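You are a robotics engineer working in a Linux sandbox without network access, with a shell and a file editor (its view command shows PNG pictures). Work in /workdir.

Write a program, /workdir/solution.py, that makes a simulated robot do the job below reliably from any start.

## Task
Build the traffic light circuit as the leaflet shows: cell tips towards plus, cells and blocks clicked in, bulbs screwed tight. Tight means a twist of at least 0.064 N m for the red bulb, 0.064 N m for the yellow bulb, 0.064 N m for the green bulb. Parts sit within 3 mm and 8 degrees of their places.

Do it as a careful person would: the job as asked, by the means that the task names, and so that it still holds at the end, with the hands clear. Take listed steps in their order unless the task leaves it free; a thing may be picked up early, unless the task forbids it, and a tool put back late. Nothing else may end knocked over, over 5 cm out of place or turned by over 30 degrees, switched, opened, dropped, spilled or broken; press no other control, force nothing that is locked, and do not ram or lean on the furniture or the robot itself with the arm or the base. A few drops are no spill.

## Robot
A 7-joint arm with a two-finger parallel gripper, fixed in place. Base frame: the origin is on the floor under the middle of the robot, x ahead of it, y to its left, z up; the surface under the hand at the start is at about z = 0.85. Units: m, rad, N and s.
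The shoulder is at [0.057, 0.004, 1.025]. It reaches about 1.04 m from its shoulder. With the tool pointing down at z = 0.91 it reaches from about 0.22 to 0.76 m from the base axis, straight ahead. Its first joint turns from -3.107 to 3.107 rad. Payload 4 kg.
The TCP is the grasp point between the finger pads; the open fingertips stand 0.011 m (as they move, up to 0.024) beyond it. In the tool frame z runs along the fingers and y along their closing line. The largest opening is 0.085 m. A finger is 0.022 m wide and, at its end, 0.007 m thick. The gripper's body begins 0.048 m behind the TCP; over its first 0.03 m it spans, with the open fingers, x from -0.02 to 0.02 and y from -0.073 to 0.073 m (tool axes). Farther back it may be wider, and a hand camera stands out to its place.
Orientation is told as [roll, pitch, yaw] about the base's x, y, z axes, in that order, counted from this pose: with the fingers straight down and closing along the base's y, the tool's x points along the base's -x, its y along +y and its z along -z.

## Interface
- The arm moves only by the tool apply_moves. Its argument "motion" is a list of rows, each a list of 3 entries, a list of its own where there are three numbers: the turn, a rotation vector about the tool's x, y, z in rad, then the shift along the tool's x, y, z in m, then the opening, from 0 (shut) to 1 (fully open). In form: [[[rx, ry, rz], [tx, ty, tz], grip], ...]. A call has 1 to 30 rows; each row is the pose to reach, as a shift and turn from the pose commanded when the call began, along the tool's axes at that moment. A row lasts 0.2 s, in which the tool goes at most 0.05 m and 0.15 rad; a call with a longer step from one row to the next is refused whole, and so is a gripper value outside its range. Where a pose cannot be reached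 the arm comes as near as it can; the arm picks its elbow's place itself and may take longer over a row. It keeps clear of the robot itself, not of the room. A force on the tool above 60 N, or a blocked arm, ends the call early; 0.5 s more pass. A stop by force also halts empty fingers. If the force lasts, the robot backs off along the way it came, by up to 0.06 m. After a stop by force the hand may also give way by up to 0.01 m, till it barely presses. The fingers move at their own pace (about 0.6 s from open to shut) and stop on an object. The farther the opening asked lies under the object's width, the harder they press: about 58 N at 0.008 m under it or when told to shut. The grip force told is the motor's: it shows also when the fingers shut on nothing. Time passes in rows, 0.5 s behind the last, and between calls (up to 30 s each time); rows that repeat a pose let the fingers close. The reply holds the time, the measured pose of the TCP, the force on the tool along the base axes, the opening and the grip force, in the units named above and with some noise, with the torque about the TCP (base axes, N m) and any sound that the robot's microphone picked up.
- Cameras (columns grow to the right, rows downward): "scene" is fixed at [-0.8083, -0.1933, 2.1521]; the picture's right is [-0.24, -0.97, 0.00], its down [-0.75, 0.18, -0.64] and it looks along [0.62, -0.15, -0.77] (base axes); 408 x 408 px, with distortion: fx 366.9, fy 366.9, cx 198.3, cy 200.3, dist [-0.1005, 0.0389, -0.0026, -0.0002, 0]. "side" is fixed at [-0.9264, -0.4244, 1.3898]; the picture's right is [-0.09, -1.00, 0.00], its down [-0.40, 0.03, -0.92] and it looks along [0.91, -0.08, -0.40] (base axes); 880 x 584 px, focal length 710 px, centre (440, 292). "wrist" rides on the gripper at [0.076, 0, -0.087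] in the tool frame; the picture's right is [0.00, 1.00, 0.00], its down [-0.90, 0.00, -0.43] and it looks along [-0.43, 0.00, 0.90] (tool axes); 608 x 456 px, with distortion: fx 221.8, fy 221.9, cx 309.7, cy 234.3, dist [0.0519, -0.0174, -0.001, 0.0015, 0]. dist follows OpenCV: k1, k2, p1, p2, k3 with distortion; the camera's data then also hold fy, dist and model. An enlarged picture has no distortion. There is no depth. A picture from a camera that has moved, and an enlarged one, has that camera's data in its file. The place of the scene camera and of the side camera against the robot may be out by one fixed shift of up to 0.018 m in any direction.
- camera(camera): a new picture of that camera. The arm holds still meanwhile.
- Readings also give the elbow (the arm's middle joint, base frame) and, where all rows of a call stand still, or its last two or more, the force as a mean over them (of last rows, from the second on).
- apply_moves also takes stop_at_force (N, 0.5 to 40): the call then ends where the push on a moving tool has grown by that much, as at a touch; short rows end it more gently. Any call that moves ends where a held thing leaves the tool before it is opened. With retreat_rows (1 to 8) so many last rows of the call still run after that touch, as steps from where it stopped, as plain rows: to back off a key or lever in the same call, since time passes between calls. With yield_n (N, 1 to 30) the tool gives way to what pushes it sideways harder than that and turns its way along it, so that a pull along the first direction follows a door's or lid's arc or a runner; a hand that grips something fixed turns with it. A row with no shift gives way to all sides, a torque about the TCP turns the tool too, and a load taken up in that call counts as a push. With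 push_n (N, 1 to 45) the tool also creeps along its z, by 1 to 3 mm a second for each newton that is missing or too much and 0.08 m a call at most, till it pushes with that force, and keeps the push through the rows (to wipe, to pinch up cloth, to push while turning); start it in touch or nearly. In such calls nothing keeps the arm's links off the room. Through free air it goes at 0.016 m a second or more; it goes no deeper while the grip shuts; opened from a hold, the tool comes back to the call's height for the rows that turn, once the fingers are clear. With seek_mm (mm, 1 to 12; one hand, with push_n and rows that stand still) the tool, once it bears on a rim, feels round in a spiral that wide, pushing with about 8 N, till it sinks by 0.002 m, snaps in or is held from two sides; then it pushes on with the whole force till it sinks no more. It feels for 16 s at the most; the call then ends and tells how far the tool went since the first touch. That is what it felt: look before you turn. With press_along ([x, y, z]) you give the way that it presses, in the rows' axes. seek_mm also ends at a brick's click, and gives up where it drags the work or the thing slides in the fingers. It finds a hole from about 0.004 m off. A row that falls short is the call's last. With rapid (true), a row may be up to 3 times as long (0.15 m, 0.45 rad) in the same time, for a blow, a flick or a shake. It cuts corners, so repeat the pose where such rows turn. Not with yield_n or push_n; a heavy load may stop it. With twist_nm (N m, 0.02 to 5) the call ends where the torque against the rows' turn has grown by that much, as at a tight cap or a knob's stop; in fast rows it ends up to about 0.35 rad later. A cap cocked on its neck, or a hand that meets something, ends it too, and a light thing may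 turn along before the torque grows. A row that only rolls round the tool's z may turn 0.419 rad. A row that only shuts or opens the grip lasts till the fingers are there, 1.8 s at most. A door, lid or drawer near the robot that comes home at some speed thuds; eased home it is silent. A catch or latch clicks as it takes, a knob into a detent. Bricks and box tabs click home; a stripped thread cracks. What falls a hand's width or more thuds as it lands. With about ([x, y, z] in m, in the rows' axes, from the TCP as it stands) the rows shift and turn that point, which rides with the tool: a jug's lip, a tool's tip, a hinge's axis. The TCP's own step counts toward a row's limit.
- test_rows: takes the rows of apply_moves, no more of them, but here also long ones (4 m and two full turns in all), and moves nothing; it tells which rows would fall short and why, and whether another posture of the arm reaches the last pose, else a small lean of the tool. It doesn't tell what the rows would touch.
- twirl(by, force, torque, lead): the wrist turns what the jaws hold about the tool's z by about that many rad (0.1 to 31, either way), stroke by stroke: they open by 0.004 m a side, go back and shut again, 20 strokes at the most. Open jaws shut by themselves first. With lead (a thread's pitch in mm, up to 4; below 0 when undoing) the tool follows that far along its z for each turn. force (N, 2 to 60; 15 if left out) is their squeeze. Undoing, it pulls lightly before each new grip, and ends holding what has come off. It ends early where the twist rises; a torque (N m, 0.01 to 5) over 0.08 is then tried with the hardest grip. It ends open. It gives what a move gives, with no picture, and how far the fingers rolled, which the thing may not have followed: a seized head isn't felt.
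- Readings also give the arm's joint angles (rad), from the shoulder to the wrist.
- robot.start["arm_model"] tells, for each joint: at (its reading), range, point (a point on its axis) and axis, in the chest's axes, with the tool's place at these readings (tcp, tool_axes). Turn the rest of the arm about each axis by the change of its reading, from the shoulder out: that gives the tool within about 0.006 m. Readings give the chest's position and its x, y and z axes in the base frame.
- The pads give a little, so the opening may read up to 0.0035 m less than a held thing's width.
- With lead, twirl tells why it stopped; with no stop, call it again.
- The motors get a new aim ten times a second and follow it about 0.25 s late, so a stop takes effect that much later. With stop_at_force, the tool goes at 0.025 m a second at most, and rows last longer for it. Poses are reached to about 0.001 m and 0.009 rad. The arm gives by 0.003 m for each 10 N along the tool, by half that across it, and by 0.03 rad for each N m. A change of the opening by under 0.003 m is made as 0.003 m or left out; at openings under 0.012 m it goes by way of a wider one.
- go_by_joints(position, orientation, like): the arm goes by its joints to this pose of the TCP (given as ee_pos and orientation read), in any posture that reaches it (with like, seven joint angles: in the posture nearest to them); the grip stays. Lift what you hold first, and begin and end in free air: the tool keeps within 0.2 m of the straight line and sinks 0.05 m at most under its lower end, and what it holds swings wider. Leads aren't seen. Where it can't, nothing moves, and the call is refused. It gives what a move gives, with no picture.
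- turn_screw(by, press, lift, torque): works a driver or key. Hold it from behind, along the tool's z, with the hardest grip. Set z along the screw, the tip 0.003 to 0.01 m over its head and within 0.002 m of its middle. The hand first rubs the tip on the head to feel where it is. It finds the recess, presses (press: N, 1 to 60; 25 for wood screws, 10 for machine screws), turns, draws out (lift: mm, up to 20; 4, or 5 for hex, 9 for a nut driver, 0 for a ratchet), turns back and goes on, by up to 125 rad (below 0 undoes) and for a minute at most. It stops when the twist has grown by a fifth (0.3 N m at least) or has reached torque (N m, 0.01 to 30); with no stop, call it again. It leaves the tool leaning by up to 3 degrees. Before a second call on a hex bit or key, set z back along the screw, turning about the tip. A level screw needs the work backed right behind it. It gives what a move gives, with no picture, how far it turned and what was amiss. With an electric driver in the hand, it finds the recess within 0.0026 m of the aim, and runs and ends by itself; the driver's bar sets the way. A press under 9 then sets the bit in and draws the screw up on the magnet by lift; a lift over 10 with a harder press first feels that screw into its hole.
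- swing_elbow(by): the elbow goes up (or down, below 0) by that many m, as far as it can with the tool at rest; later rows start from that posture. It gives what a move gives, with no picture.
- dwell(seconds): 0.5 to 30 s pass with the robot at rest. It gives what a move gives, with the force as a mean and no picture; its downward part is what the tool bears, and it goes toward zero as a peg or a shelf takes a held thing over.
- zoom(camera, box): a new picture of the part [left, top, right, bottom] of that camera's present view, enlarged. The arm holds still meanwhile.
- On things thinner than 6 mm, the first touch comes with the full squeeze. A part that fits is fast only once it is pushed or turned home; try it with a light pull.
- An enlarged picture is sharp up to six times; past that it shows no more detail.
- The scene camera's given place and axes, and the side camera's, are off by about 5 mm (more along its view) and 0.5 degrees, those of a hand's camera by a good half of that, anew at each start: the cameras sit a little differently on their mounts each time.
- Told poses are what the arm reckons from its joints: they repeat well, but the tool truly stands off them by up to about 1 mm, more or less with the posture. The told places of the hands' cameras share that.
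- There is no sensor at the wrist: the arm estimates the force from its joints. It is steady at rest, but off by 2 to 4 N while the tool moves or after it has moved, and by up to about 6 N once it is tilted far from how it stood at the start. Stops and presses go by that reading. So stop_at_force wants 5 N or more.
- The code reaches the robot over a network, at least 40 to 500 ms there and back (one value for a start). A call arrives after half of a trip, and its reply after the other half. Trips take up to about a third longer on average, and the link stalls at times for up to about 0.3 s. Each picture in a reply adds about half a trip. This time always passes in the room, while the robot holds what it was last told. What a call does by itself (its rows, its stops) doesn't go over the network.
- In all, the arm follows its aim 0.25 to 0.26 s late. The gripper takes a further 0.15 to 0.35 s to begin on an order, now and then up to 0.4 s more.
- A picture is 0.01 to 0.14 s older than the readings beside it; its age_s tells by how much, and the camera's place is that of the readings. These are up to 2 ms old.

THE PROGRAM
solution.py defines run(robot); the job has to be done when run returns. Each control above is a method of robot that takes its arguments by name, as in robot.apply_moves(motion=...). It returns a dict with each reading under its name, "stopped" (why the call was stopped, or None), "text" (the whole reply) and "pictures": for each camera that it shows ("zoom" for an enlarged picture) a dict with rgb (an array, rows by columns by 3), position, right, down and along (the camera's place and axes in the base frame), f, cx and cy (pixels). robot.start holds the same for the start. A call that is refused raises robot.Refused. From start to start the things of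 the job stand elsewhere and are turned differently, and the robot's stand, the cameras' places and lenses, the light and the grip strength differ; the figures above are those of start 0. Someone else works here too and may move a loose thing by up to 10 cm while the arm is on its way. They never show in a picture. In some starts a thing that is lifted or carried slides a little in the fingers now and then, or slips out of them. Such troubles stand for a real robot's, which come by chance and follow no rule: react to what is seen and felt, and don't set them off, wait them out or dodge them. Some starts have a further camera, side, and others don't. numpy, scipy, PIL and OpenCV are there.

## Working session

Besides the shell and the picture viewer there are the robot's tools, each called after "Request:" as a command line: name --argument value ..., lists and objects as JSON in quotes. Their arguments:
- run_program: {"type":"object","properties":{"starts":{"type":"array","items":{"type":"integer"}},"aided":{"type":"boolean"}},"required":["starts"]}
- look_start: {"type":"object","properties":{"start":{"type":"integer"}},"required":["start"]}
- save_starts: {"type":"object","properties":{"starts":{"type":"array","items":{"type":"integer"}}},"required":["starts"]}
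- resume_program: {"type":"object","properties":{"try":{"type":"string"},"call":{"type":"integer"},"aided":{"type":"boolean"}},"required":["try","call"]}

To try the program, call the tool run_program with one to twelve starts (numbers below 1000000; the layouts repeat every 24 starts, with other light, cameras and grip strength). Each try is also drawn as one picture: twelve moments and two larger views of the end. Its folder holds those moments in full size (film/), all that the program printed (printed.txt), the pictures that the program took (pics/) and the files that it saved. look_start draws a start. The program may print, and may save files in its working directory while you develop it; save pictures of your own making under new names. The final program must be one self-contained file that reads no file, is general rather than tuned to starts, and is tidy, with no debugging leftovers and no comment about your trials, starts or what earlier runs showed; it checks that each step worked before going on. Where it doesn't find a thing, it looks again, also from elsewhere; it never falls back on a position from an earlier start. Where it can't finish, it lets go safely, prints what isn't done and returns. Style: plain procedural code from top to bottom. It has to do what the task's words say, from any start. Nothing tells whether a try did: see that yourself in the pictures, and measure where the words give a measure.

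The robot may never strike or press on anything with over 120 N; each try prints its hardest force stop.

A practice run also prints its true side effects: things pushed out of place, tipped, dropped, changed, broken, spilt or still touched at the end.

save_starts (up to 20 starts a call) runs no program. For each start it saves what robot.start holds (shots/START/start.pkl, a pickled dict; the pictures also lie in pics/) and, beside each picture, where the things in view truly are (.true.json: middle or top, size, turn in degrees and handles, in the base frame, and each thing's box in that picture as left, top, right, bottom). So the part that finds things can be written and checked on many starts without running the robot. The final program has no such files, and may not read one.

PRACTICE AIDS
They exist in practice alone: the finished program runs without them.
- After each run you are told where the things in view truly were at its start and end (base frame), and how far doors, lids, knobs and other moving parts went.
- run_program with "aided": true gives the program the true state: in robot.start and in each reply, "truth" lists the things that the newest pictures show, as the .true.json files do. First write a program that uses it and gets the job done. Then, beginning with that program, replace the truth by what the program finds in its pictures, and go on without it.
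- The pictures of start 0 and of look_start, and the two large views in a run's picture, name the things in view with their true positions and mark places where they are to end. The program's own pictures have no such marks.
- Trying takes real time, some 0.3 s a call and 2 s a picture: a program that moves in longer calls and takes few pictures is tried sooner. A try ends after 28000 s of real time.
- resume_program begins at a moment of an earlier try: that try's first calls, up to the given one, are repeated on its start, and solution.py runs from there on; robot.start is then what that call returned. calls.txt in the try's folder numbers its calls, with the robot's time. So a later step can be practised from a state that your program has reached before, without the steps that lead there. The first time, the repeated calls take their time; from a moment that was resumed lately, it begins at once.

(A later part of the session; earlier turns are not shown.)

View /workdir/pics/m.png

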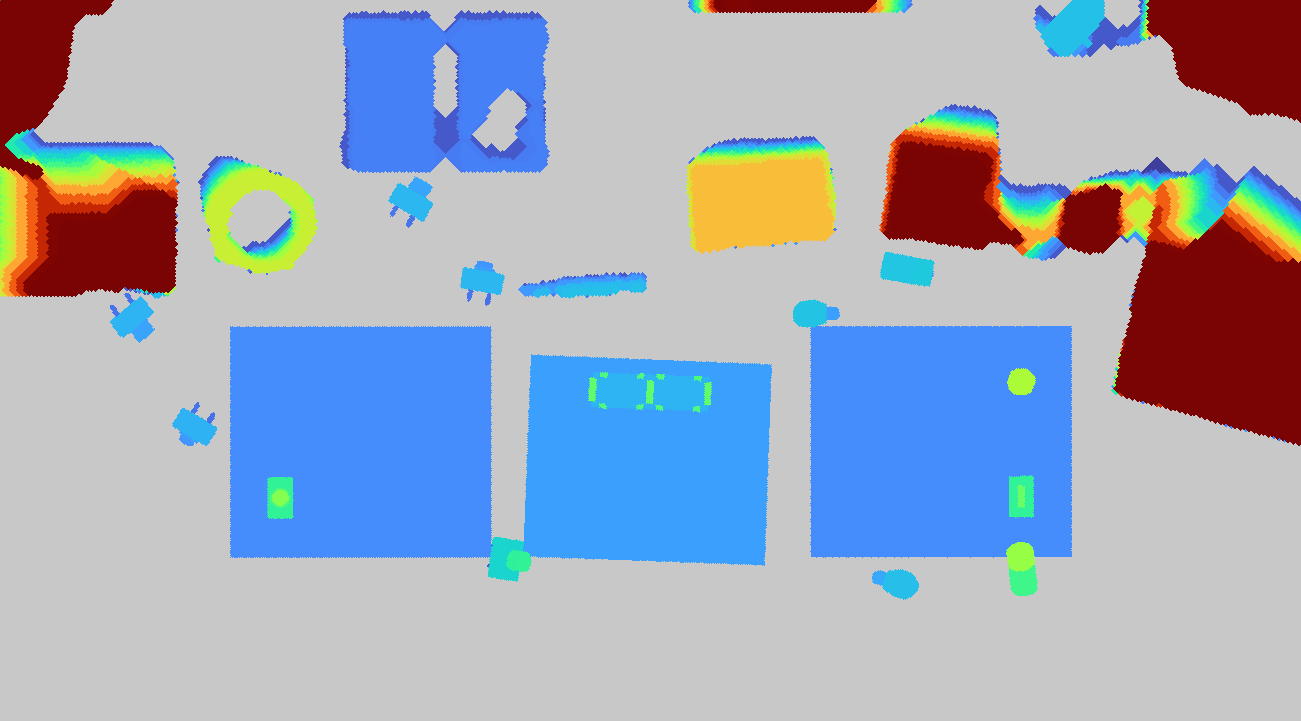

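```bash
cd /workdir; cat src/10_base.py src/20_arm.py src/30_pictures.py
```

```text
"""Builds the traffic light circuit: cells, fuse, bulb holders, bulbs, button blocks.

Every part is found by fitting its shape to wrist camera pictures. Parts that lie on their
side are first stood up in the holes of a tray; all are then taken from above and put in.
Lengths are in metres. A pose is a pair (position, rotation matrix) in the base frame.
"""
from contextlib import suppress
from itertools import product
from types import SimpleNamespace as Record

import cv2
import numpy as np
from scipy import ndimage
from scipy.spatial.transform import Rotation

MM = 0.001
DEG = np.pi / 180
X, Y, Z = np.eye(3)
ORIGIN = np.zeros(3), np.eye(3)


class Trouble(Exception):
    """A step did not work; the text says what was seen or felt."""


class Moved(Trouble):
    """The room may no longer be as it was surveyed."""


# ---------------------------------------------------------------- geometry

def turn(vector):
    return Rotation.from_rotvec(vector).as_matrix()


def turn_of(matrix):
    return Rotation.from_matrix(matrix).as_rotvec()


def length(vector):
    return np.linalg.norm(vector, axis=-1)


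def unit(vector):
    return vector / np.maximum(length(vector), 1e-12)[..., None]


def wrap(angle):
    return (angle + np.pi) % (2 * np.pi) - np.pi


def place(pose, points):
    return np.asarray(points) @ pose[1].T + pose[0]


def chain(outer, inner):
    return outer[0] + (outer[1] @ inner[0][..., None])[..., 0], outer[1] @ inner[1]


def invert(pose):
    return -pose[1].T @ pose[0], pose[1].T


def stack(poses):
    return tuple(map(np.array, zip(*poses)))


def select(poses, index):
    return poses[0][index], poses[1][index]


def shifted(pose, shift):
    return pose[0] + shift, pose[1]


def apart(a, b):
    """Distance and angle between two poses."""
    return length(a[0] - b[0]), length(turn_of(a[1].T @ b[1]))


def turn_onto(start, goal):
    """The least turn that takes one direction to another."""
    axis = np.cross(start, goal)
    return turn(unit(axis + 1e-9 * X) * np.arctan2(length(axis), start @ goal))


def level_pose(x, y, z, yaw):
    return np.array([x, y, z]), turn(Z * yaw)


def yaw_of(pose):
    return np.arctan2(pose[1][1, 0], pose[1][0, 0])


def grid(*axes):
    return np.stack(np.meshgrid(*axes, indexing="ij"), -1).reshape(-1, len(axes))


def box_corners(pose, low, high):
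    return place(pose, grid(*zip(low, high)))


# ---------------------------------------------------------------- arm

DOWN = np.diag([-1.0, 1.0, -1.0])
FULL_GAP = 0.085


def read_arm(start):
    """Foot of the first axis, height of the shoulder, lengths of upper arm, forearm and hand, joint limits."""
    model = start["arm_model"]
    points = place((np.array(start["chest position"]), np.array(start["chest axes"]).T), [*model["point"], model["tcp"]])
    return Record(foot=points[0] * [1, 1, 0], height=points[1][2], links=length(np.diff(points[1::2], axis=0)),
                  limits=np.array(model["range"]))


def polar(arm, point):
    """Angle and radius of a point round the arm's first axis."""
    offset = point - arm.foot
    return np.arctan2(offset[..., 1], offset[..., 0]), length(offset[..., :2])


def joint_axes(joints):
    """The tool's rotation at these joint angles."""
    rotation = np.eye(3)
    for axis, angle in zip((Z, Y, -Z, Y, -Z, Y, -Z), joints):
        rotation = rotation @ turn(axis * angle)
    return rotation @ turn(Z * np.pi)


def posture(arm, pose):
    """Joint angles with the elbow up for one pose or many, and by how much they keep off limits and dead points."""
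    upper, fore, hand = arm.links
    wrist = pose[0] - hand * pose[1][..., 2]
    swing, radius = polar(arm, wrist)
    rise = wrist[..., 2] - arm.height
    elbow = np.arccos(np.clip((radius ** 2 + rise ** 2 - upper ** 2 - fore ** 2) / (2 * upper * fore), -1, 1))
    pitch = np.arctan2(radius, rise) - np.arctan2(fore * np.sin(elbow), upper + fore * np.cos(elbow))
    rest = turn(Y * -(pitch + elbow)[..., None]) @ turn(Z * -swing[..., None]) @ pose[1]
    bend = np.arccos(np.clip(rest[..., 2, 2], -1, 1))
    joints = np.stack([swing, pitch, 0 * swing, elbow, -np.arctan2(rest[..., 1, 2], rest[..., 0, 2]), bend,
                       np.arctan2(rest[..., 2, 1], rest[..., 2, 0])], -1)
    spare = np.minimum(joints - arm.limits[:, 0], arm.limits[:, 1] - joints) - (0.1, 0.1, 0.1, 0.1, 0.1, 0.15, 0.3)
    return joints, np.min([spare.min(-1), elbow - 0.25, bend - 0.3, 3 * radius - 0.35], axis=0)


def within_reach(arm, pose):
    """The pose, drawn in level towards the arm and turned towards the forearm's line as far as it takes to reach it."""
    for _ in range(8):
        wrist = pose[0] - arm.links[2] * pose[1][:, 2] - arm.foot
        most = np.sqrt(max((0.993 * arm.links[:2].sum()) ** 2 - (wrist[2] - arm.height) ** 2, 0.01))
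        pose = shifted(pose, -unit(wrist * [1, 1, 0]) * max(length(wrist[:2]) - most, 0))
        joints = posture(arm, pose)[0]
        excess = joints[5] + 0.13 - arm.limits[5, 1]
        if excess < 0.01:
            break
        pose = pose[0], turn(unit(np.cross(pose[1][:, 2], joint_axes(joints[:5])[:, 2])) * 0.4 * excess) @ pose[1]
    return pose


def tool_pose(reply):
    return np.array(reply["ee_pos"]), Rotation.from_euler("xyz", reply["orientation"]).as_matrix() @ DOWN


def keep(job, reply):
    """Takes over the readings of a reply."""
    job.reply = reply
    job.tool = tool_pose(reply)
    job.gap = reply["finger_gap"]
    job.sounds += str(reply.get("heard", ""))
    return reply


def follow(job, poses, **options):
    """Runs through the poses, a row each; False if the move was stopped or fell short."""
    origin = job.tool
    for first in range(0, len(poses), 30):
        some = poses[first:first + 30]
        steps = [chain(invert(origin), pose) for pose in some]
        rows = [[turn_of(step[1]).tolist(), step[0].tolist(), job.opening / FULL_GAP] for step in steps]
        reply = keep(job, job.robot.apply_moves(motion=rows, **options))
        if reply["stopped"] or "out of reach" in reply["text"]:
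            return False
        origin = some[-1]
    return True


def between(a, b, stride=0.04, swing=0.13):
    """Poses on the straight way from a (left out) to b."""
    distance, angle = apart(a, b)
    count = int(max(distance / stride, angle / swing)) + 1
    spin = turn_of(a[1].T @ b[1])
    return [(a[0] + (b[0] - a[0]) * k, a[1] @ turn(spin * k)) for k in np.arange(1, count + 1) / count]


def move(job, pose, stride=0.04, **options):
    return follow(job, between(job.tool, pose, stride), **options)


def set_opening(job, opening):
    job.opening = float(np.clip(opening, 0.0, FULL_GAP))
    follow(job, [job.tool])


def unwind(job):
    """Rises well above the work and goes by the joints into the plain posture, with the elbow up."""
    move(job, within_reach(job.arm, shifted(job.tool, Z * (1.22 - job.tool[0][2]))))
    angle = polar(job.arm, job.tool[0])[0]
    for side, radius in product((0, 0.3, -0.3), (0.36, 0.5)):
        pose = lookout(job, angle + side, radius, 1.33)
        angles = Rotation.from_matrix(pose[1] @ DOWN).as_euler("xyz")
        try:
            keep(job, job.robot.go_by_joints(position=pose[0].tolist(), orientation=angles.tolist(),
                                             like=posture(job.arm, pose)[0].tolist()))
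            return
        except job.robot.Refused:
            continue


def lift_elbow(job, slack):
    """Swings the elbow back up if it has strayed from its highest place by more than slack."""
    swing, pitch = posture(job.arm, job.tool)[0][:2]
    highest = job.arm.foot + Z * job.arm.height + turn(Z * swing) @ turn(Y * pitch) @ Z * job.arm.links[0]
    if length(job.reply["elbow"] - highest) > slack:
        keep(job, job.robot.swing_elbow(by=0.3))


def swing_path(job, start, goal):
    """Poses from start round the arm's first axis to goal, turned the way that the joints allow."""
    ends = []
    for pose, joints in ((start, np.array(job.reply["joint angles"])), (goal, posture(job.arm, goal)[0])):
        ends.append([*polar(job.arm, pose[0]), pose[0][2], *turn_of(joint_axes(joints).T @ pose[1]), *joints])
    fine = []
    for angle, radius, height, *turns in np.linspace(*ends, 61):
        position = job.arm.foot + [radius * np.cos(angle), radius * np.sin(angle), height]
        fine.append(within_reach(job.arm, (position, joint_axes(turns[3:]) @ turn(turns[:3]))))
    path, last = [], start
    for pose, after in zip(fine[1:], fine[2:] + [None]):
        if after is None or max(np.array(apart(last, after)) / (0.04, 0.13)) > 1:
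            path += between(last, pose)
            last = pose
    return path



# ---------------------------------------------------------------- pictures

def camera_pose(picture):
    """The told pose of a picture's camera; the columns are right, down and along."""
    axes = Rotation.from_matrix(np.column_stack([picture[key] for key in ("right", "down", "along")]))
    return np.array(picture["position"], float), axes.as_matrix()


def make_view(job, picture):
    """A picture with its camera; the camera's told pose also gives the tool's pose more finely."""
    told = camera_pose(picture)
    job.mounts.append(chain(invert(tool_pose(job.reply)), told))
    positions, rotations = stack(job.mounts)
    job.mount = positions.mean(0), Rotation.from_matrix(rotations).mean().as_matrix()
    job.tool = chain(told, invert(job.mount))
    return Record(rgb=np.asarray(picture["rgb"]), told=told, pose=chain(told, job.mount_error),
                  focal=np.array([picture["f"], picture.get("fy", picture["f"])]),
                  centre=np.array([picture["cx"], picture["cy"]]) - 0.5, dist=picture.get("dist"), tool=job.tool)


def project(view, points):
    """Pixels (column, row) and depths of points."""
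    local = (np.asarray(points) - view.pose[0]) @ view.pose[1]
    flat = local[..., :2] / np.maximum(local[..., 2:], 1e-3)
    if view.dist is not None:
        k1, k2, p1, p2 = view.dist[:4]
        x, y = flat[..., 0], flat[..., 1]
        r2 = np.minimum(x * x + y * y, 3.5)
        skew = np.stack([2 * p1 * x * y + p2 * (r2 + 2 * x * x), p1 * (r2 + 2 * y * y) + 2 * p2 * x * y], -1)
        flat = flat * (1 + k1 * r2 + k2 * r2 * r2)[..., None] + skew
    return flat * view.focal + view.centre, local[..., 2]


def sample(image, pixels, outside=0):
    """The image's values at an array of pixels, shaped rows by columns by 2."""
    pixels = np.clip(pixels, -9, 9000).astype(np.float32)
    return cv2.remap(image, pixels, None, cv2.INTER_LINEAR, borderValue=(outside,) * 4)


def in_sight(view, points):
    """Pixels of points, and whether each lies in the picture, above the fingers."""
    pixels, depths = project(view, points)
    inside = (pixels > 1).all(-1) & (pixels < np.array(view.rgb.shape[1::-1]) - 2).all(-1) & (depths > 0.02)
    rays = (np.asarray(points) - view.told[0]) @ view.tool[1]
    return pixels, inside & (rays[..., 0] > -0.52 * rays[..., 2])


def plane_points(pose, half, step):
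    """A grid on the pose's x-y plane; columns run along its x and rows along its y."""
    x, y = np.meshgrid(*(np.arange(-round(h / step), round(h / step) + 1) * step for h in half))
    return place(pose, np.stack([x, y, 0 * x], -1))


def from_above(view, points, image=None):
    """The picture laid onto a grid of points, NaN where it does not show them."""
    pixels, seen = in_sight(view, points)
    values = sample(view.rgb if image is None else image, pixels).astype(np.float32)
    values[~seen] = np.nan
    return values


def wide_picture(job):
    return make_view(job, job.robot.camera(camera="wrist")["pictures"]["wrist"])


def enlarged_picture(job, box):
    return make_view(job, job.robot.zoom(camera="wrist", box=[float(side) for side in box])["pictures"]["zoom"])


def close_picture(job, point, radius):
    """An enlarged picture that holds a ball of this radius round the point."""
    lens = job.lens
    lens.pose = chain(chain(job.tool, job.mount), job.mount_error)
    pixels, _ = project(lens, point + radius * unit(grid(*[[-1.0, 0.0, 1.0]] * 3)))
    size = np.array(lens.rgb.shape[1::-1], float)
    half = size * np.clip((np.ptp(pixels, axis=0) / size).max(), 1 / 6, 0.9) / 2
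    middle = np.clip((pixels.min(0) + pixels.max(0)) / 2, half, size - half)
    return enlarged_picture(job, np.r_[middle - half, middle + half])


def lookout(job, angle, radius, height, lean=25 * DEG, twist=0.0):
    """The tool pose that has the camera at these polar coordinates round the shoulder."""
    axes = turn(Z * angle) @ turn(Y * -lean) @ turn(Z * (np.pi + twist)) @ DOWN
    eye = job.arm.foot + [radius * np.cos(angle), radius * np.sin(angle), height]
    return eye - axes @ job.mount[0], axes
```

```bash
cd /workdir; cat src/65_space.py src/70_plan.py
```

```text
# ---------------------------------------------------------------- room for the hand

MARGINS = -2, 0, 2, 4, 7
MARGIN_PRICES = np.array([np.inf, 10, 4, 1.2, 0.3, 0])
HOVER = 45 * MM


def chart_room(job, without=None):
    """Height maps of all things but one part, with cells of half the size, each widened by one of MARGINS (cells)."""
    if job.clutter is None:
        job.clutter = map_clutter(job, job.far_views)
    heights = cv2.resize(job.clutter, None, fx=2, fy=2, interpolation=cv2.INTER_NEAREST)
    known = np.zeros_like(heights)
    for shape in sorted(known_shapes(job, without), key=lambda shape: shape[:, 2].max()):
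        cv2.fillConvexPoly(known, hull_of(2 * map_cells(shape) + 0.5), shape[:, 2].max())
    heights = np.maximum(heights, known)
    job.room = [(cv2.dilate if margin > 0 else cv2.erode)(heights, cv2.getStructuringElement(
        cv2.MORPH_ELLIPSE, (2 * abs(margin) + 1,) * 2)) for margin in MARGINS]


def margins_kept(job, poses, points, headroom):
    """For each pose, how many of the widened maps the points stay above."""
    kept, size = np.full(len(poses[0]), len(MARGINS)), len(job.room[0])
    for first in range(0, len(kept), 500):
        positions, rotations = (part.astype(np.float32) for part in select(poses, slice(first, first + 500)))
        spots = rotations @ points.T.astype(np.float32) + positions[..., None]
        columns, rows = np.clip((spots[:, :2] + MAP_HALF) * (2 / CELL_SIZE) + 1, 0, size - 1).astype(np.int32).swapaxes(0, 1)
        cells, heights, owners = (rows * size + columns).ravel(), spots[:, 2].ravel() - headroom, None
        for level in reversed(range(len(MARGINS))):
            low = np.flatnonzero(heights < job.room[level].ravel()[cells])
            cells, heights, owners = cells[low], heights[low], low // len(points) if owners is None else owners[low]
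            kept[first + owners] = level
    return kept


def fingertip(gap):
    """How far the fingertips stand beyond the TCP."""
    return np.sqrt(0.057 ** 2 - (gap / 2 - 0.0055) ** 2) - 0.033


def skin(low, high, step):
    points = grid(*[np.linspace(a, b, int(np.ceil((b - a) / step)) + 1) for a, b in zip(low, high)])
    return points[((points == low) | (points == high)).any(1)] * MM


def hand_points(gap):
    """Points on the fingers, the gripper, its camera and the wrist, in the tool frame."""
    tip, y = fingertip(gap) / MM, gap / 2 / MM
    finger = np.vstack([skin((-11, y, tip - 27), (11, y + 7, tip), 5.5), skin((-7, y + 7, tip - 39), (7, y + 13, tip - 7), 8),
                        skin((-18, y + 2, tip - 57), (18, y + 31, tip - 39), 18), skin((-21, 40, -95), (21, 70, -62), 21),
                        skin((-21, y + 20, -62), (21, y + 42, -42), 22)])
    camera = skin((-3, -15, -3), (28, 15, 28), 11) @ turn(Y * 25 * DEG) + np.array([75, 0, -115]) * MM
    body = lathe(*[(41, z) for z in range(-98, -140, -18)], *[(50, z) for z in range(-150, -361, -30)], sides=12)
    return np.vstack([finger, finger * [1, -1, 1], camera, body, skin((-23, -44, -98), (23, 44, -45), 22),
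                      skin((-56, -15, -123), (-30, 15, -80), 15), skin((35, -49, -168), (75, 49, -132), 20)])


def way_out(pose):
    """The most upright direction in which the open fingers slide off a part."""
    closing = pose[1][..., 1]
    return unit(Z - closing[..., 2:] * closing)


def hand_prices(job, tools, gap):
    """How awkward each tool pose is, for its tilt, the arm's reach and the room round it; inf if impossible.

    A plan keeps some reach and headroom in reserve, which may be used up once the part is in the hand.
    """
    least_spare, headroom = (-0.06, -0.6 * MM) if job.held else (0, 1.4 * MM)
    low_side, skew, plumb = tools[1][:, 2].T
    spare = np.minimum(*[posture(job.arm, shifted(tools, way_out(tools) * rise))[1] for rise in (0, HOVER)])
    prices = np.where(spare > least_spare, 2 * np.maximum(0.25 - spare, 0), np.inf)
    prices += (np.arccos(np.clip(-plumb, -1, 1)) / (60 * DEG)) ** 2 * np.where(low_side < 0, 1.8, 1) + 6 * skew ** 2
    kept = np.full(len(prices), len(MARGINS))
    for rise in (0, HOVER / 3, HOVER):
        tried = np.isfinite(prices) & (kept > 0) & ((rise == 0) | (np.abs(skew) > 0.06))
        poses = select(shifted(tools, way_out(tools) * rise), tried)
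        kept[tried] = np.minimum(kept[tried], margins_kept(job, poses, hand_points(gap), headroom))
    return prices + MARGIN_PRICES[kept]


def way_over(job, goal):
    """Poses up from the tool and across to above the goal, no higher than the things on the way ask for."""
    points = hand_points(job.gap)
    if job.held:
        points = np.vstack([points, *shapes_of(job.held.kind, job.hold)])
    low, high = sorted((job.tool[0][2], goal[0][2]))
    least = high if job.room is None else low + 0.03 * (length((goal[0] - job.tool[0])[:2]) > 0.1)
    for level in np.r_[np.arange(least, 1.27, 0.02), max(least, 1.27)]:
        start, end = (within_reach(job.arm, shifted(pose, Z * max(level - pose[0][2], 0))) for pose in (job.tool, goal))
        path = swing_path(job, start, end)
        fine = [pose for a, b in zip([start] + path, path) for pose in between(a, b, 0.01, 0.05)]
        if job.room is None or margins_kept(job, stack(fine), points, 15 * MM).min() == len(MARGINS):
            break
    return between(job.tool, start) + [start] * int(apart(job.tool, start)[0] > 0.01) + path


def travel(job, goal):
    """Goes up, across and down to the goal."""
    for attempt in range(4):
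        if attempt == 2 or abs(job.reply["joint angles"][2]) > 2:
            unwind(job)
        there = follow(job, way_over(job, goal))
        if job.reply["stopped"]:
            break
        lift_elbow(job, 0.07 if there else 0.02)
        if there and (apart(job.tool, goal)[0] < 3 * MM or move(job, goal, 0.025)):
            return
        if job.reply["stopped"]:
            break
    raise Trouble(f"the arm did not get there: {job.reply['stopped'] or 'out of reach'}")


# ---------------------------------------------------------------- choosing grips and places

SPARE_GAP = 8 * MM
OBLIQUE_PRICE = 9
LYING = np.column_stack([Y, Z, X])


def grips_of(kind):
    """Ways to hold a part: the tool's poses in its frame, the width held and a price for a poor hold."""
    any_way = np.arange(0, 181, 7.5)
    ways = {"cell": [(X, 26, 0, any_way, (10, 7, 4), (-17, -12, -7, -3, 0, 3, 7, 12, 17), 0),
                     (Z, 50, 0, [90], (10, 7, 4), (-4, 0, 4), 1)],
            "bulb": [(X, 26.6, 0, any_way, (6, 3.5), (-3, 0, 3), 0),
                     (X, 12.6, -29, [90, 105], (7, 4.5), [0], 2),
                     (Z, 45, -6.6, [90], (8, 5), (-5, 0, 5), 3)]
            }.get(kind.family, [(X, 24, 0, any_way, (7, 4, 1), (-6, 0, 6), 0), (Y, 40, 0, any_way, (7, 4, 1), (-6, 0, 6), 0.1)])
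    grips = []
    for closing, width, height, angles, depths, shifts, price in ways:
        for angle, side, depth, shift in product(angles, (-1, 1), depths, shifts):
            along = turn((Y if closing is Z else closing) * angle * DEG) @ -Z
            axes = np.column_stack([np.cross(side * closing, along), side * closing, along])
            position = Z * height * MM + axes @ [shift * MM, 0, depth * MM - fingertip(width * MM)]
            grips.append((position, axes, width * MM, price + 0.06 * (depths[0] - depth) + 0.03 * abs(shift)))
    positions, rotations, widths, prices = stack(grips)
    return Record(poses=(positions, rotations), widths=widths, prices=prices)


def rolled_towards(pose, direction):
    """A round part's pose, rolled about its axis to have its x nearest to the direction."""
    x, y, _ = direction @ pose[1]
    return pose[0], pose[1] @ turn(Z * np.arctan2(y, x))


def grip_prices(job, kind, pose, grips, most_tilt, most_skew):
    """For each grip, the lowest price of having the hand on a part at this pose, and the tool's pose for it."""
    count = 36 if is_round(kind) else 2
    twins = pose[1] @ turn(Z * np.arange(count)[:, None] * 2 * np.pi / count)
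    tools = chain((pose[0], twins[:, None]), grips.poses)
    upright = (-tools[1][..., 2, 2] > np.cos(most_tilt)) & (np.abs(tools[1][..., 2, 1]) < np.sin(most_skew))
    prices = np.full(upright.shape, np.inf)
    for width in np.unique(grips.widths):
        tried = upright & (grips.widths == width)
        if tried.any():
            prices[tried] = hand_prices(job, select(tools, tried), width + SPARE_GAP)
    return prices.min(0), select(tools, (prices.argmin(0), np.arange(len(grips.widths))))


def pose_of(spot):
    return chain(spot.base.pose, spot.slot)


def holes_for(job, kind):
    """Spots in the trays where a part of this kind stands upright."""
    if kind is CELL:
        return []
    bulb = is_bulb(kind)
    return [Record(base=tray, slot=shifted((hole, np.eye(3)), Z * (16 if bulb else 10) * MM), use="stand", price=1.0)
            for tray in job.trays for hole in (tray.plan.bulbs if bulb else tray.plan.blocks)]


def beds_for(job, part, rests):
    """Free spots on the most open stretches of the trays for the part in these rests: (rotation, price) pairs."""
    corners = np.vstack(shapes_of(part.kind, ORIGIN))
    others = [other.pose[0] for other in job.parts if other is not part and other.pose is not None]
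    spots = []
    for tray in job.trays:
        things = [place(invert(tray.pose), point) for point in others] + [*tray.plan.bulbs, *tray.plan.nubs, Z]
        points = grid([-70, 0, 70], [-55, 0, 55], [0]) * MM
        room = np.minimum(length(points[:, None] - things).min(1), 0.08) - 0.1 * length(points)
        room -= 0.1 * np.abs(polar(job.arm, place(tray.pose, points))[1] - 0.5)
        for point, (rest, price), yaw in product(points[np.argsort(-room)[:2]], rests, range(0, 360, 45)):
            slot = point - Z * (corners @ rest[2]).min(), turn(Z * yaw * DEG) @ rest
            spots.append(Record(base=tray, slot=slot, use="lay", price=price, value=0.0))
    return [spot for spot in spots if is_free(job, part.kind, spot)]


def is_free(job, kind, spot):
    """Whether nothing lies on a tray where the part would go."""
    reach = np.vstack(shapes_of(kind, (np.zeros(3), pose_of(spot)[1])))[::4] * [1, 1, 0]
    points = np.vstack([reach * share for share in (0.3, 0.7, 1.0)]) + Z * (TRAY_TOP - pose_of(spot)[0][2])
    return margins_kept(job, stack([(pose_of(spot)[0], np.eye(3))]), points, -2 * MM)[0] > 3


def spot_prices(job, part, spot, grips):
    """As grip_prices, for putting the part at a spot; into the board it goes only with the hand near upright."""
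    limits = np.array([26 if spot.use == "fit" else 61, 8]) + 4 * bool(job.held)
    prices, tools = grip_prices(job, part.kind, pose_of(spot), grips, *limits * DEG)
    return prices + (spot.use == "fit") * 24 * (1 + tools[1][:, 2, 2]), tools


def rate_spots(job, part, grips):
    """The spots where the part may go next, each with the price of the way from there on, and each grip's best."""
    spots = [Record(base=job.board, slot=part.slot, use="fit", price=0.0)]
    spots += [spot for spot in holes_for(job, part.kind) if is_free(job, part.kind, spot)]
    spots += beds_for(job, part, [(LYING, 1.2)] if is_round(part.kind) else [(turn(Y * np.pi / 2), 1.2), (turn(X * np.pi / 2), 2)])
    table = np.array([spot_prices(job, part, spot, grips)[0] for spot in spots])
    fees = np.array([spot.price + 0.5 * length(pose_of(spot)[0] - part.pose[0]) for spot in spots])
    values = np.r_[0, np.full(len(spots) - 1, np.inf)]
    for _ in range(3):
        values[1:] = (fees + (table + grips.prices + (table + values[:, None]).min(0)).min(1))[1:]
    for spot, value in zip(spots, values):
        spot.value = value
    return spots, table + values[:, None]


def retry_prices(part, tools):
    """What speaks against tool poses like those that have failed on this part."""
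    return sum(1.5 * (length(tools[0] - position) < 20 * MM) * (np.abs((tools[1] * rotation).sum(1)) > 0.96)[:, 1:].sum(1)
               for position, rotation in part.failed_grips)


def square_grips(job, part):
    """Plans for taking the part square between the pads: price, tool's pose, width, the spots rated and the one in mind."""
    kind, grips = part.kind, grips_of(part.kind)
    spots, onward = rate_spots(job, part, grips)
    pose = rolled_towards(part.pose, np.cross(Z, part.pose[1][:, 2])) if is_round(kind) else part.pose
    for slant in np.vstack([np.zeros(3), np.eye(3), -np.eye(3)]) * 13 * DEG:
        prices, tools = grip_prices(job, kind, (pose[0], pose[1] @ turn(slant)), grips, 63 * DEG, 32 * DEG)
        prices += grips.prices + onward.min(0) + 9 * length(slant) + retry_prices(part, tools)
        k = prices.argmin()
        yield Record(price=prices[k], tool=select(tools, k), width=grips.widths[k], spots=spots,
                     spot=spots[onward[:, k].argmin()], square=True)


def oblique_grips(job, part):
    """Plans for pinching the part from whatever side has room, to carry it as it lies onto open ground."""
    points, spots = np.vstack(shapes_of(part.kind, part.pose)) - part.pose[0], beds_for(job, part, [(part.pose[1], 0)])
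    for yaw, tilt in product(range(0, 360, 10), (0, -25, 25)):
        axes = turn(Z * yaw * DEG) @ DOWN @ turn(Y * tilt * DEG)
        local = points @ axes
        ends = local[[local[:, 1].argmin(), local[:, 1].argmax()]]
        width = ends[1, 1] - ends[0, 1]
        shifts = grid(np.arange(-14, 15, 3.5), [0], (9, 6.5, 4)) * MM + [0, ends[:, 1].mean(), -fingertip(width)]
        tools = place((part.pose[0], axes), shifts), np.tile(axes, (len(shifts), 1, 1))
        prices = hand_prices(job, tools, width + SPARE_GAP) + retry_prices(part, tools) + 150 * (shifts[0, 2] - shifts[:, 2])
        prices += OBLIQUE_PRICE + 400 * np.maximum(np.abs(shifts[:, :1] - ends[:, 0]).max(1) - 5 * MM, 0)
        yield Record(price=prices.min(), tool=select(tools, prices.argmin()), width=width, spots=spots, spot=None, square=False)


def choose_grip(job, part):
    plans = list(square_grips(job, part))
    if min(plan.price for plan in plans) > OBLIQUE_PRICE:
        plans += [plan for plan in oblique_grips(job, part) if plan.spots]
    best = min(plans, key=lambda plan: plan.price)
    if best.price == np.inf:
        raise Moved("there is no room for the hand to take it")
    return best


def choose_spot(job, part, plan):
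    """The best spot for the part as it sits in the hand, with its slot turned the way that it is to go in; or None."""
    spots = [spot for spot in plan.spots if spot.use == "fit" or is_free(job, part.kind, spot)]
    grip = Record(poses=stack([invert(job.hold)]), widths=np.array([job.gap]))
    offers = [spot_prices(job, part, spot, grip) for spot in spots]
    totals = [prices[0] + spot.value - 3.5 * (spot is plan.spot) for spot, (prices, _) in zip(spots, offers)]
    if min(totals, default=np.inf) == np.inf:
        return None
    k = np.argmin(totals)
    slot = chain(invert(spots[k].base.pose), chain(select(offers[k][1], 0), job.hold))
    return Record(base=spots[k].base, slot=slot, use=spots[k].use, choice=spots[k])
```

```bash
cd /workdir; cat src/80_look.py
```

```text
# ---------------------------------------------------------------- looking round

FAR_BOX, HAND_BOX = (152, 40, 456, 268), (158, 100, 462, 328)
SWEEP = -150 * DEG, 60 * DEG
IN_LINE = 0.3 * MM, 0.3 * MM, 4 * MM, 0.01, 0.01, 0.01
UNMOVED = 0.3 * MM, 0.3 * MM, 0.3 * MM, 0.002, 0.005, 0.002
SLID = 0.2 * MM, 0.3 * MM, 3 * MM, 0.002, 0.005, 0.002
TWISTED = 0.2 * MM, 0.3 * MM, 3 * MM, 0.002, 0.1, 0.002


def stations(job, point, count):
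    """Tool poses from which the camera has a clear view of the point, from sides far apart."""
    angle, radius = polar(job.arm, point)
    options, chosen = [], []
    for way in (np.arange(0, 360, 45) + 17 * job.troubles) * DEG:
        out = np.clip(min(radius, 0.64) + 0.11 * np.cos(way), 0.2, 0.68)
        side = 0.11 * np.sin(way) / out
        for height in (1.15, 1.22, 1.33):
            pose = lookout(job, angle + side, out, height, np.arctan2(radius * np.cos(side) - out, height - point[2]) + 12 * DEG)
            if posture(job.arm, pose)[1] > 0.1 and margins_kept(job, stack([pose]), hand_points(job.gap), 0.025)[0] == len(MARGINS):
                eye = place(pose, job.mount[0])
                hidden = margins_kept(job, stack([ORIGIN]), np.linspace(point, eye, 60)[4:], 0)[0] < 3
                options.append((pose, eye, 0.15 * hidden + 0.4 * height + 0.1 * length(pose[0] - job.tool[0])))
                break
    while options and len(chosen) < count:
        worth = [min([0.18] + [length(eye - other[1]) for other in chosen]) - flaw for _, eye, flaw in options]
        chosen.append(options.pop(np.argmax(worth)))
    return [pose for pose, _, _ in chosen]


def look_at(job, point, radius, count=3):
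    views = []
    for pose in stations(job, point, count):
        go_to_look(job, pose)
        views.append(close_picture(job, point, radius))
    if not views:
        raise Trouble("the camera cannot get near")
    return views


def refit(job, base, views):
    """Updates the pose of the board or a tray, where the pictures show enough of it."""
    pose, matched, looked = fit_flat(base, views, (3 * MM, 2 * MM, 1.2 * MM))
    needed = max(0.4 * looked, 16) if base is job.board else 0.25 * looked * (looked > 40)
    if matched < needed * (1 - 0.2 * job.troubles):
        raise Moved(f"the {base.name} is not where it was")
    if matched > 25:
        base.pose = pose


def spot_board_again(job, views, sharp, yaws):
    """Fits the board from where it was and from where the views suggest; tells how many marks the better fit matches."""
    fits = [fit_flat(board, sharp, np.array([8, 6, 4, 3, 2]) * MM) for board in (job.board, spot_board(job, views, yaws))]
    job.board.pose, matched, _ = max(fits, key=lambda fit: fit[1])
    return matched


def go_to_look(job, pose):
    """Goes to a pose for a picture, or as near to it as the arm gets."""
    try:
        travel(job, pose)
    except Trouble:
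        if job.reply["stopped"]:
            raise


def picture_board(job, side, out, height, lean, twist):
    """A picture of the board from this far to its side and beyond it; None if the arm has no posture for that."""
    angle, radius = polar(job.arm, job.board.pose[0])
    pose = lookout(job, angle + side, np.clip(radius + out, 0.3, 0.72), height, lean * DEG, twist)
    if height < 1.3 and posture(job.arm, pose)[1] < 0:
        return None
    go_to_look(job, pose)
    return close_picture(job, job.board.pose[0], 0.16 if height > 1.3 else 0.11)


def find_board(job):
    """Looks round for the circuit board, then measures it and the wrist camera from near by."""
    ahead, views, yaws = polar(job.arm, job.tool[0])[0], [], np.arange(0, 360, 3) * DEG
    unwind(job)
    for turns in ((0, 45, -45), (-90, 90), (22, -22), (-67, 67)):
        for angle in turns:
            go_to_look(job, lookout(job, np.clip(ahead + angle * DEG, *SWEEP), 0.32, 1.33, 15 * DEG))
            views.append(wide_picture(job))
        job.board = spot_board(job, views, yaws)
        near = [picture_board(job, 0, -0.04, 1.33, 12, 0)]
        if spot_board_again(job, near, near, yaws) < 100:
            continue
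        near += [picture_board(job, *way) for way in ((0, -0.04, 1.14, 20, 0), (0.2, -0.04, 1.14, 0, 2.0),
                                                      (0, 0.12, 1.14, -10, 0), (-0.2, -0.04, 1.14, 0, -2.0))]
        job.board_views = [view for view in near if view]
        if calibrate(job, job.board_views) > 0.7:
            job.balance = white_balance(job.board_views, job.board)
            return
        job.mount_error = ORIGIN
    raise Trouble("the circuit board was not found")


def survey(job):
    """Pictures the whole work place from high up, and finds the board, the trays, the loose parts and the clutter."""
    job.surveys += 1
    middle, job.far_views, sharp = polar(job.arm, job.board.pose[0])[0] + (job.surveys % 3 - 1) * 9 * DEG, [], []
    for radius, lean, sweep, count in ((0.3, 12, 62, 5), (0.42, 15, -69, 7), (0.6, 15, 57, 7)):
        for angle in np.linspace(-sweep, sweep, count):
            go_to_look(job, lookout(job, np.clip(middle + angle * DEG, *SWEEP), radius, min(1 + radius, 1.33), lean * DEG))
            job.far_views.append(wide_picture(job))
            sharp.append(enlarged_picture(job, FAR_BOX))
    before = job.board.pose
    spot_board_again(job, job.far_views, sharp, yaw_of(before) + np.arange(-60, 61, 2) * DEG)
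    if job.surveys == 1:
        calibrate(job, sharp + job.board_views * int(apart(before, job.board.pose)[0] < 6 * MM))
        for view in job.far_views:
            view.pose = chain(view.told, job.mount_error)
    trays = spot_trays(job, sharp)
    for old, new in zip(job.trays, trays):
        old.pose = new.pose
    job.trays = job.trays or trays
    find_parts(job, sharp)
    job.surveyed, job.clutter, job.stale = known_shapes(job), None, not job.trays and job.surveys < 3
    chart_room(job)


def body_colour(kind):
    return kind.pieces[0].colour


def look_alikes(kind):
    return [other for other in KINDS if body_colour(other) == body_colour(kind)]


def least_value(kind):
    """The likeness that a match must have; a bulb seen from its end is small."""
    return 150 if is_bulb(kind) else 200


def is_taken(job, point, kind):
    """Whether a part of this body colour is already fast at the point."""
    return any(part.fast and body_colour(part.kind) == body_colour(kind) and length((part.pose[0] - point)[:2]) < 0.03
               for part in job.parts)


def find_parts(job, views):
    """Gives each loose part the pose of its best match in the pictures, if any, and the patches that it may be."""
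    for part in job.parts:
        part.pose = chain(job.board.pose, part.slot) if part.fast else None
    loose = [part for part in job.parts if not part.fast and part is not job.held]
    for colour in sorted({body_colour(part.kind) for part in loose}):
        mine = [part for part in loose if body_colour(part.kind) == colour]
        leads = [point for point in patches(job, views, colour) if not is_taken(job, point, mine[0].kind)][:8]
        matches = [identify(job, views, look_alikes(mine[0].kind), point) for point in leads]
        matches = [match for match in matches if match.value > least_value(mine[0].kind)
                   and match.share > (0.15 if ground(job, match.pose[0][None]) > TABLE else 0.46)]
        for exact, part in product((True, False), mine):
            part.leads = leads
            best = max((match for match in matches if match.kind is part.kind or not exact),
                       key=lambda match: match.value, default=None)
            if best and part.pose is None:
                part.pose = best.pose
                matches = [match for match in matches if length(match.pose[0] - best.pose[0]) > 0.018]


def seems_upright(kind, cosine):
    """Whether a measured tilt allows that the part is upright; a bulb's tilt hardly shows when its base is hidden."""
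    return cosine > np.cos((50 if is_bulb(kind) else 20) * DEG)


def settled(job, views, kind, pose):
    """The pose, set upright and at its known height if the part stands in a tray's hole."""
    for spot in holes_for(job, kind):
        if length(pose[0] - pose_of(spot)[0]) < 9 * MM and seems_upright(kind, pose[1][2, 2]):
            upright = np.r_[pose[0][:2], pose_of(spot)[0][2]], turn_onto(pose[1][:, 2], Z) @ pose[1]
            return fit_edges(job, views, kind, upright, (0.01, 0.01, 0, 0, 0, 0.3))[0]
    return pose


def match_at(job, part, point):
    """The part, or one like it, as close pictures show it at a point, with these pictures; or None."""
    for _ in range(2):
        views = look_at(job, point, 0.045)
        matches = []
        for lift in (0, 25 * MM):
            matches.append(identify(job, views, look_alikes(part.kind), point, lift, [part.pose] * (part.pose is not None)))
            if matches[-1].share > max(0.5 - 0.02 * job.troubles, 0.42) and matches[-1].value > least_value(part.kind):
                return matches[-1], views
        match = max(matches, key=lambda match: match.value)
        if match.value < least_value(part.kind) or match.share < 0.3:
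            break
        point = match.pose[0] + MM
    return None, views


def look_for(job, part, point):
    """Looks closely at a point; True if the part is there. Another part found there is noted, too."""
    chart_room(job, part)
    match, views = match_at(job, part, point)
    if match is None:
        return False
    owner = part if match.kind is part.kind else next(other for other in job.parts if other.kind is match.kind)
    if owner.fast or is_taken(job, match.pose[0], part.kind):
        return False
    for other in job.parts:
        if not other.fast and other.pose is not None and length(other.pose[0] - match.pose[0]) < 0.015:
            other.pose = owner.pose
    owner.pose = settled(job, views, match.kind, match.pose)
    column, row = np.rint(map_cells(match.pose[0])).astype(int)
    if job.clutter[row - 4:row + 5, column - 4:column + 5].max() > TABLE + MM:
        job.surveyed, job.clutter = job.surveyed + shapes_of(match.kind, match.pose), None
    return owner is part


def locate(job, part):
    """Measures a loose part where it was last seen, or else wherever the survey showed its colour."""
    if part.pose is not None and look_for(job, part, part.pose[0]):
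        return
    if part.pose is None or part.searched:
        part.pose = None
        for point in part.leads[:5]:
            if not is_taken(job, point, part.kind) and look_for(job, part, point):
                return
    part.pose, part.searched = None, True
    raise Moved("it is not where it was looked for")


def over_seat(job, part):
    """How far the part stands above its seat in the board, or None if it is not in line with that."""
    if part.pose is None:
        return None
    seat = chain(job.board.pose, part.slot)
    offset, fits = part.pose[0] - seat[0], np.einsum("ij,ij->j", seat[1], part.pose[1])
    square = seems_upright(part.kind, fits[2]) and (is_round(part.kind) or abs(fits[0]) > np.cos(10 * DEG))
    return offset[2] if square and length(offset[:2]) < 5 * MM and abs(offset[2]) < 14 * MM else None


def coloured_share(job, view, kind, pose):
    """How much of the body's colour the picture shows where the body would be at this pose."""
    body = drawn(job, view, kind, *stack([pose]), 1.0)[0] == 1
    return colour_map(job, view, body_colour(kind))[body].sum() / (body.sum() + 1)


def looks_seated(job, part):
    """Whether one picture from where the hand is leaves no doubt that the part is in its seat."""
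    view = close_picture(job, place(job.board.pose, part.slot[0]), 0.06)
    refit(job, job.board, [view])
    seat = chain(job.board.pose, part.slot)
    pose = fit_edges(job, [view], part.kind, seat, IN_LINE)[0]
    return coloured_share(job, view, part.kind, seat) > 0.65 and (is_bulb(part.kind) or pose[0][2] < seat[0][2] + 1.3 * MM)


def inspect(job, parts, point, radius):
    """Measures the board and parts that should be in it; one that is gone or stands proud no longer counts as fast."""
    chart_room(job)
    views = look_at(job, point, radius)
    refit(job, job.board, views)
    for part in parts:
        seat, bulb = chain(job.board.pose, part.slot), is_bulb(part.kind)
        fits = [fit_edges(job, views, part.kind, shifted(seat, Z * rise * MM), IN_LINE) for rise in (0, 4, 8)]
        pose, share = max(fits, key=lambda fit: fit[1])
        part.pose = pose if share > 0.45 and not bulb else seat
        there = np.median([coloured_share(job, view, part.kind, part.pose) for view in views]) > 0.55
        part.seen_in = there and (part.fast or bulb or share > 0.45)
        part.fast = part.fast and there and (part.pose[0][2] < seat[0][2] + MM or part.presses > 1)


def outline_seen(job, view, kind, pose, reach):
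    """Marks on a part's outline, and how much each tells of a slide in the fingers: sharp edges that run across do."""
    marks, _ = edge_marks(job, view, kind, pose, reach)
    if not marks:
        raise Trouble("the camera does not show it in the fingers")
    return marks, np.concatenate([ramp(mark.strengths, 0, 0.15) * mark.normals[:, 1] ** 2 for mark in marks])


def held_outline(job, view):
    marks, weights = outline_seen(job, view, job.held.kind, chain(view.tool, job.hold), 1.5 * MM)
    return Record(pixels=np.vstack([mark.pixels for mark in marks]), weights=weights, down=-Z @ view.tool[1])


def slid_pose(job, view):
    """The pose to which the part has slid in the fingers, and the share of its outline that then matches."""
    kind, guess, axes = job.held.kind, chain(view.tool, job.hold), view.tool[1]
    scores = likeness(job, [view], kind, guess[0])
    downs = np.array([-Z @ axes, job.outline.down, Z]) * [1, 0, 1]
    slides = (np.arange(-4, 17, 2)[:, None, None] * MM * downs).reshape(-1, 3)
    fits = [fit_edges(job, [view], kind, guess, UNMOVED, axes)]
    for pitch in [0] if is_bulb(kind) else np.array([0, -7, 7, -16, 16, -27, 27]) * DEG:
        slid = stack([nudged(guess, np.r_[slide, 0, pitch, 0], axes) for slide in slides])
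        fits.append(fit_edges(job, [view], kind, select(slid, scores(*slid).argmax()), TWISTED if pitch else SLID, axes))
    values = np.maximum(scores(*stack([pose for pose, _ in fits])), 0)
    for k, (pose, _) in enumerate(fits):
        marks, weights = outline_seen(job, view, kind, pose, 0.8 * MM)
        values[k] *= weights @ np.exp(-(misses(pose, marks) / (0.35 * MM)) ** 2) * (1.2, 1.0, 0.7)[min(k, 2)]
    return fits[values.argmax()]


def holds_nothing(job):
    return job.gap < 8 * MM or job.reply["grip_force"] < 4


def look_at_hand(job):
    """Measures the part just taken, and later again if its outline has moved in the picture; returns the picture."""
    if holds_nothing(job):
        raise Trouble("it has slipped out of the fingers")
    view = enlarged_picture(job, HAND_BOX)
    if job.outline is None:
        pose, share = fit_edges(job, [view], job.held.kind, chain(view.tool, job.hold), UNMOVED, view.tool[1])
    else:
        gaps = length(job.outline.pixels[:, None] - held_outline(job, view).pixels).min(1, initial=np.inf)
        if job.outline.weights @ (gaps < 1.4) > 0.42 * job.outline.weights.sum():
            return view
        pose, share = slid_pose(job, view)
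    if share > 0.25:
        job.hold = chain(invert(view.tool), pose)
    job.outline = held_outline(job, view)
    return view
```

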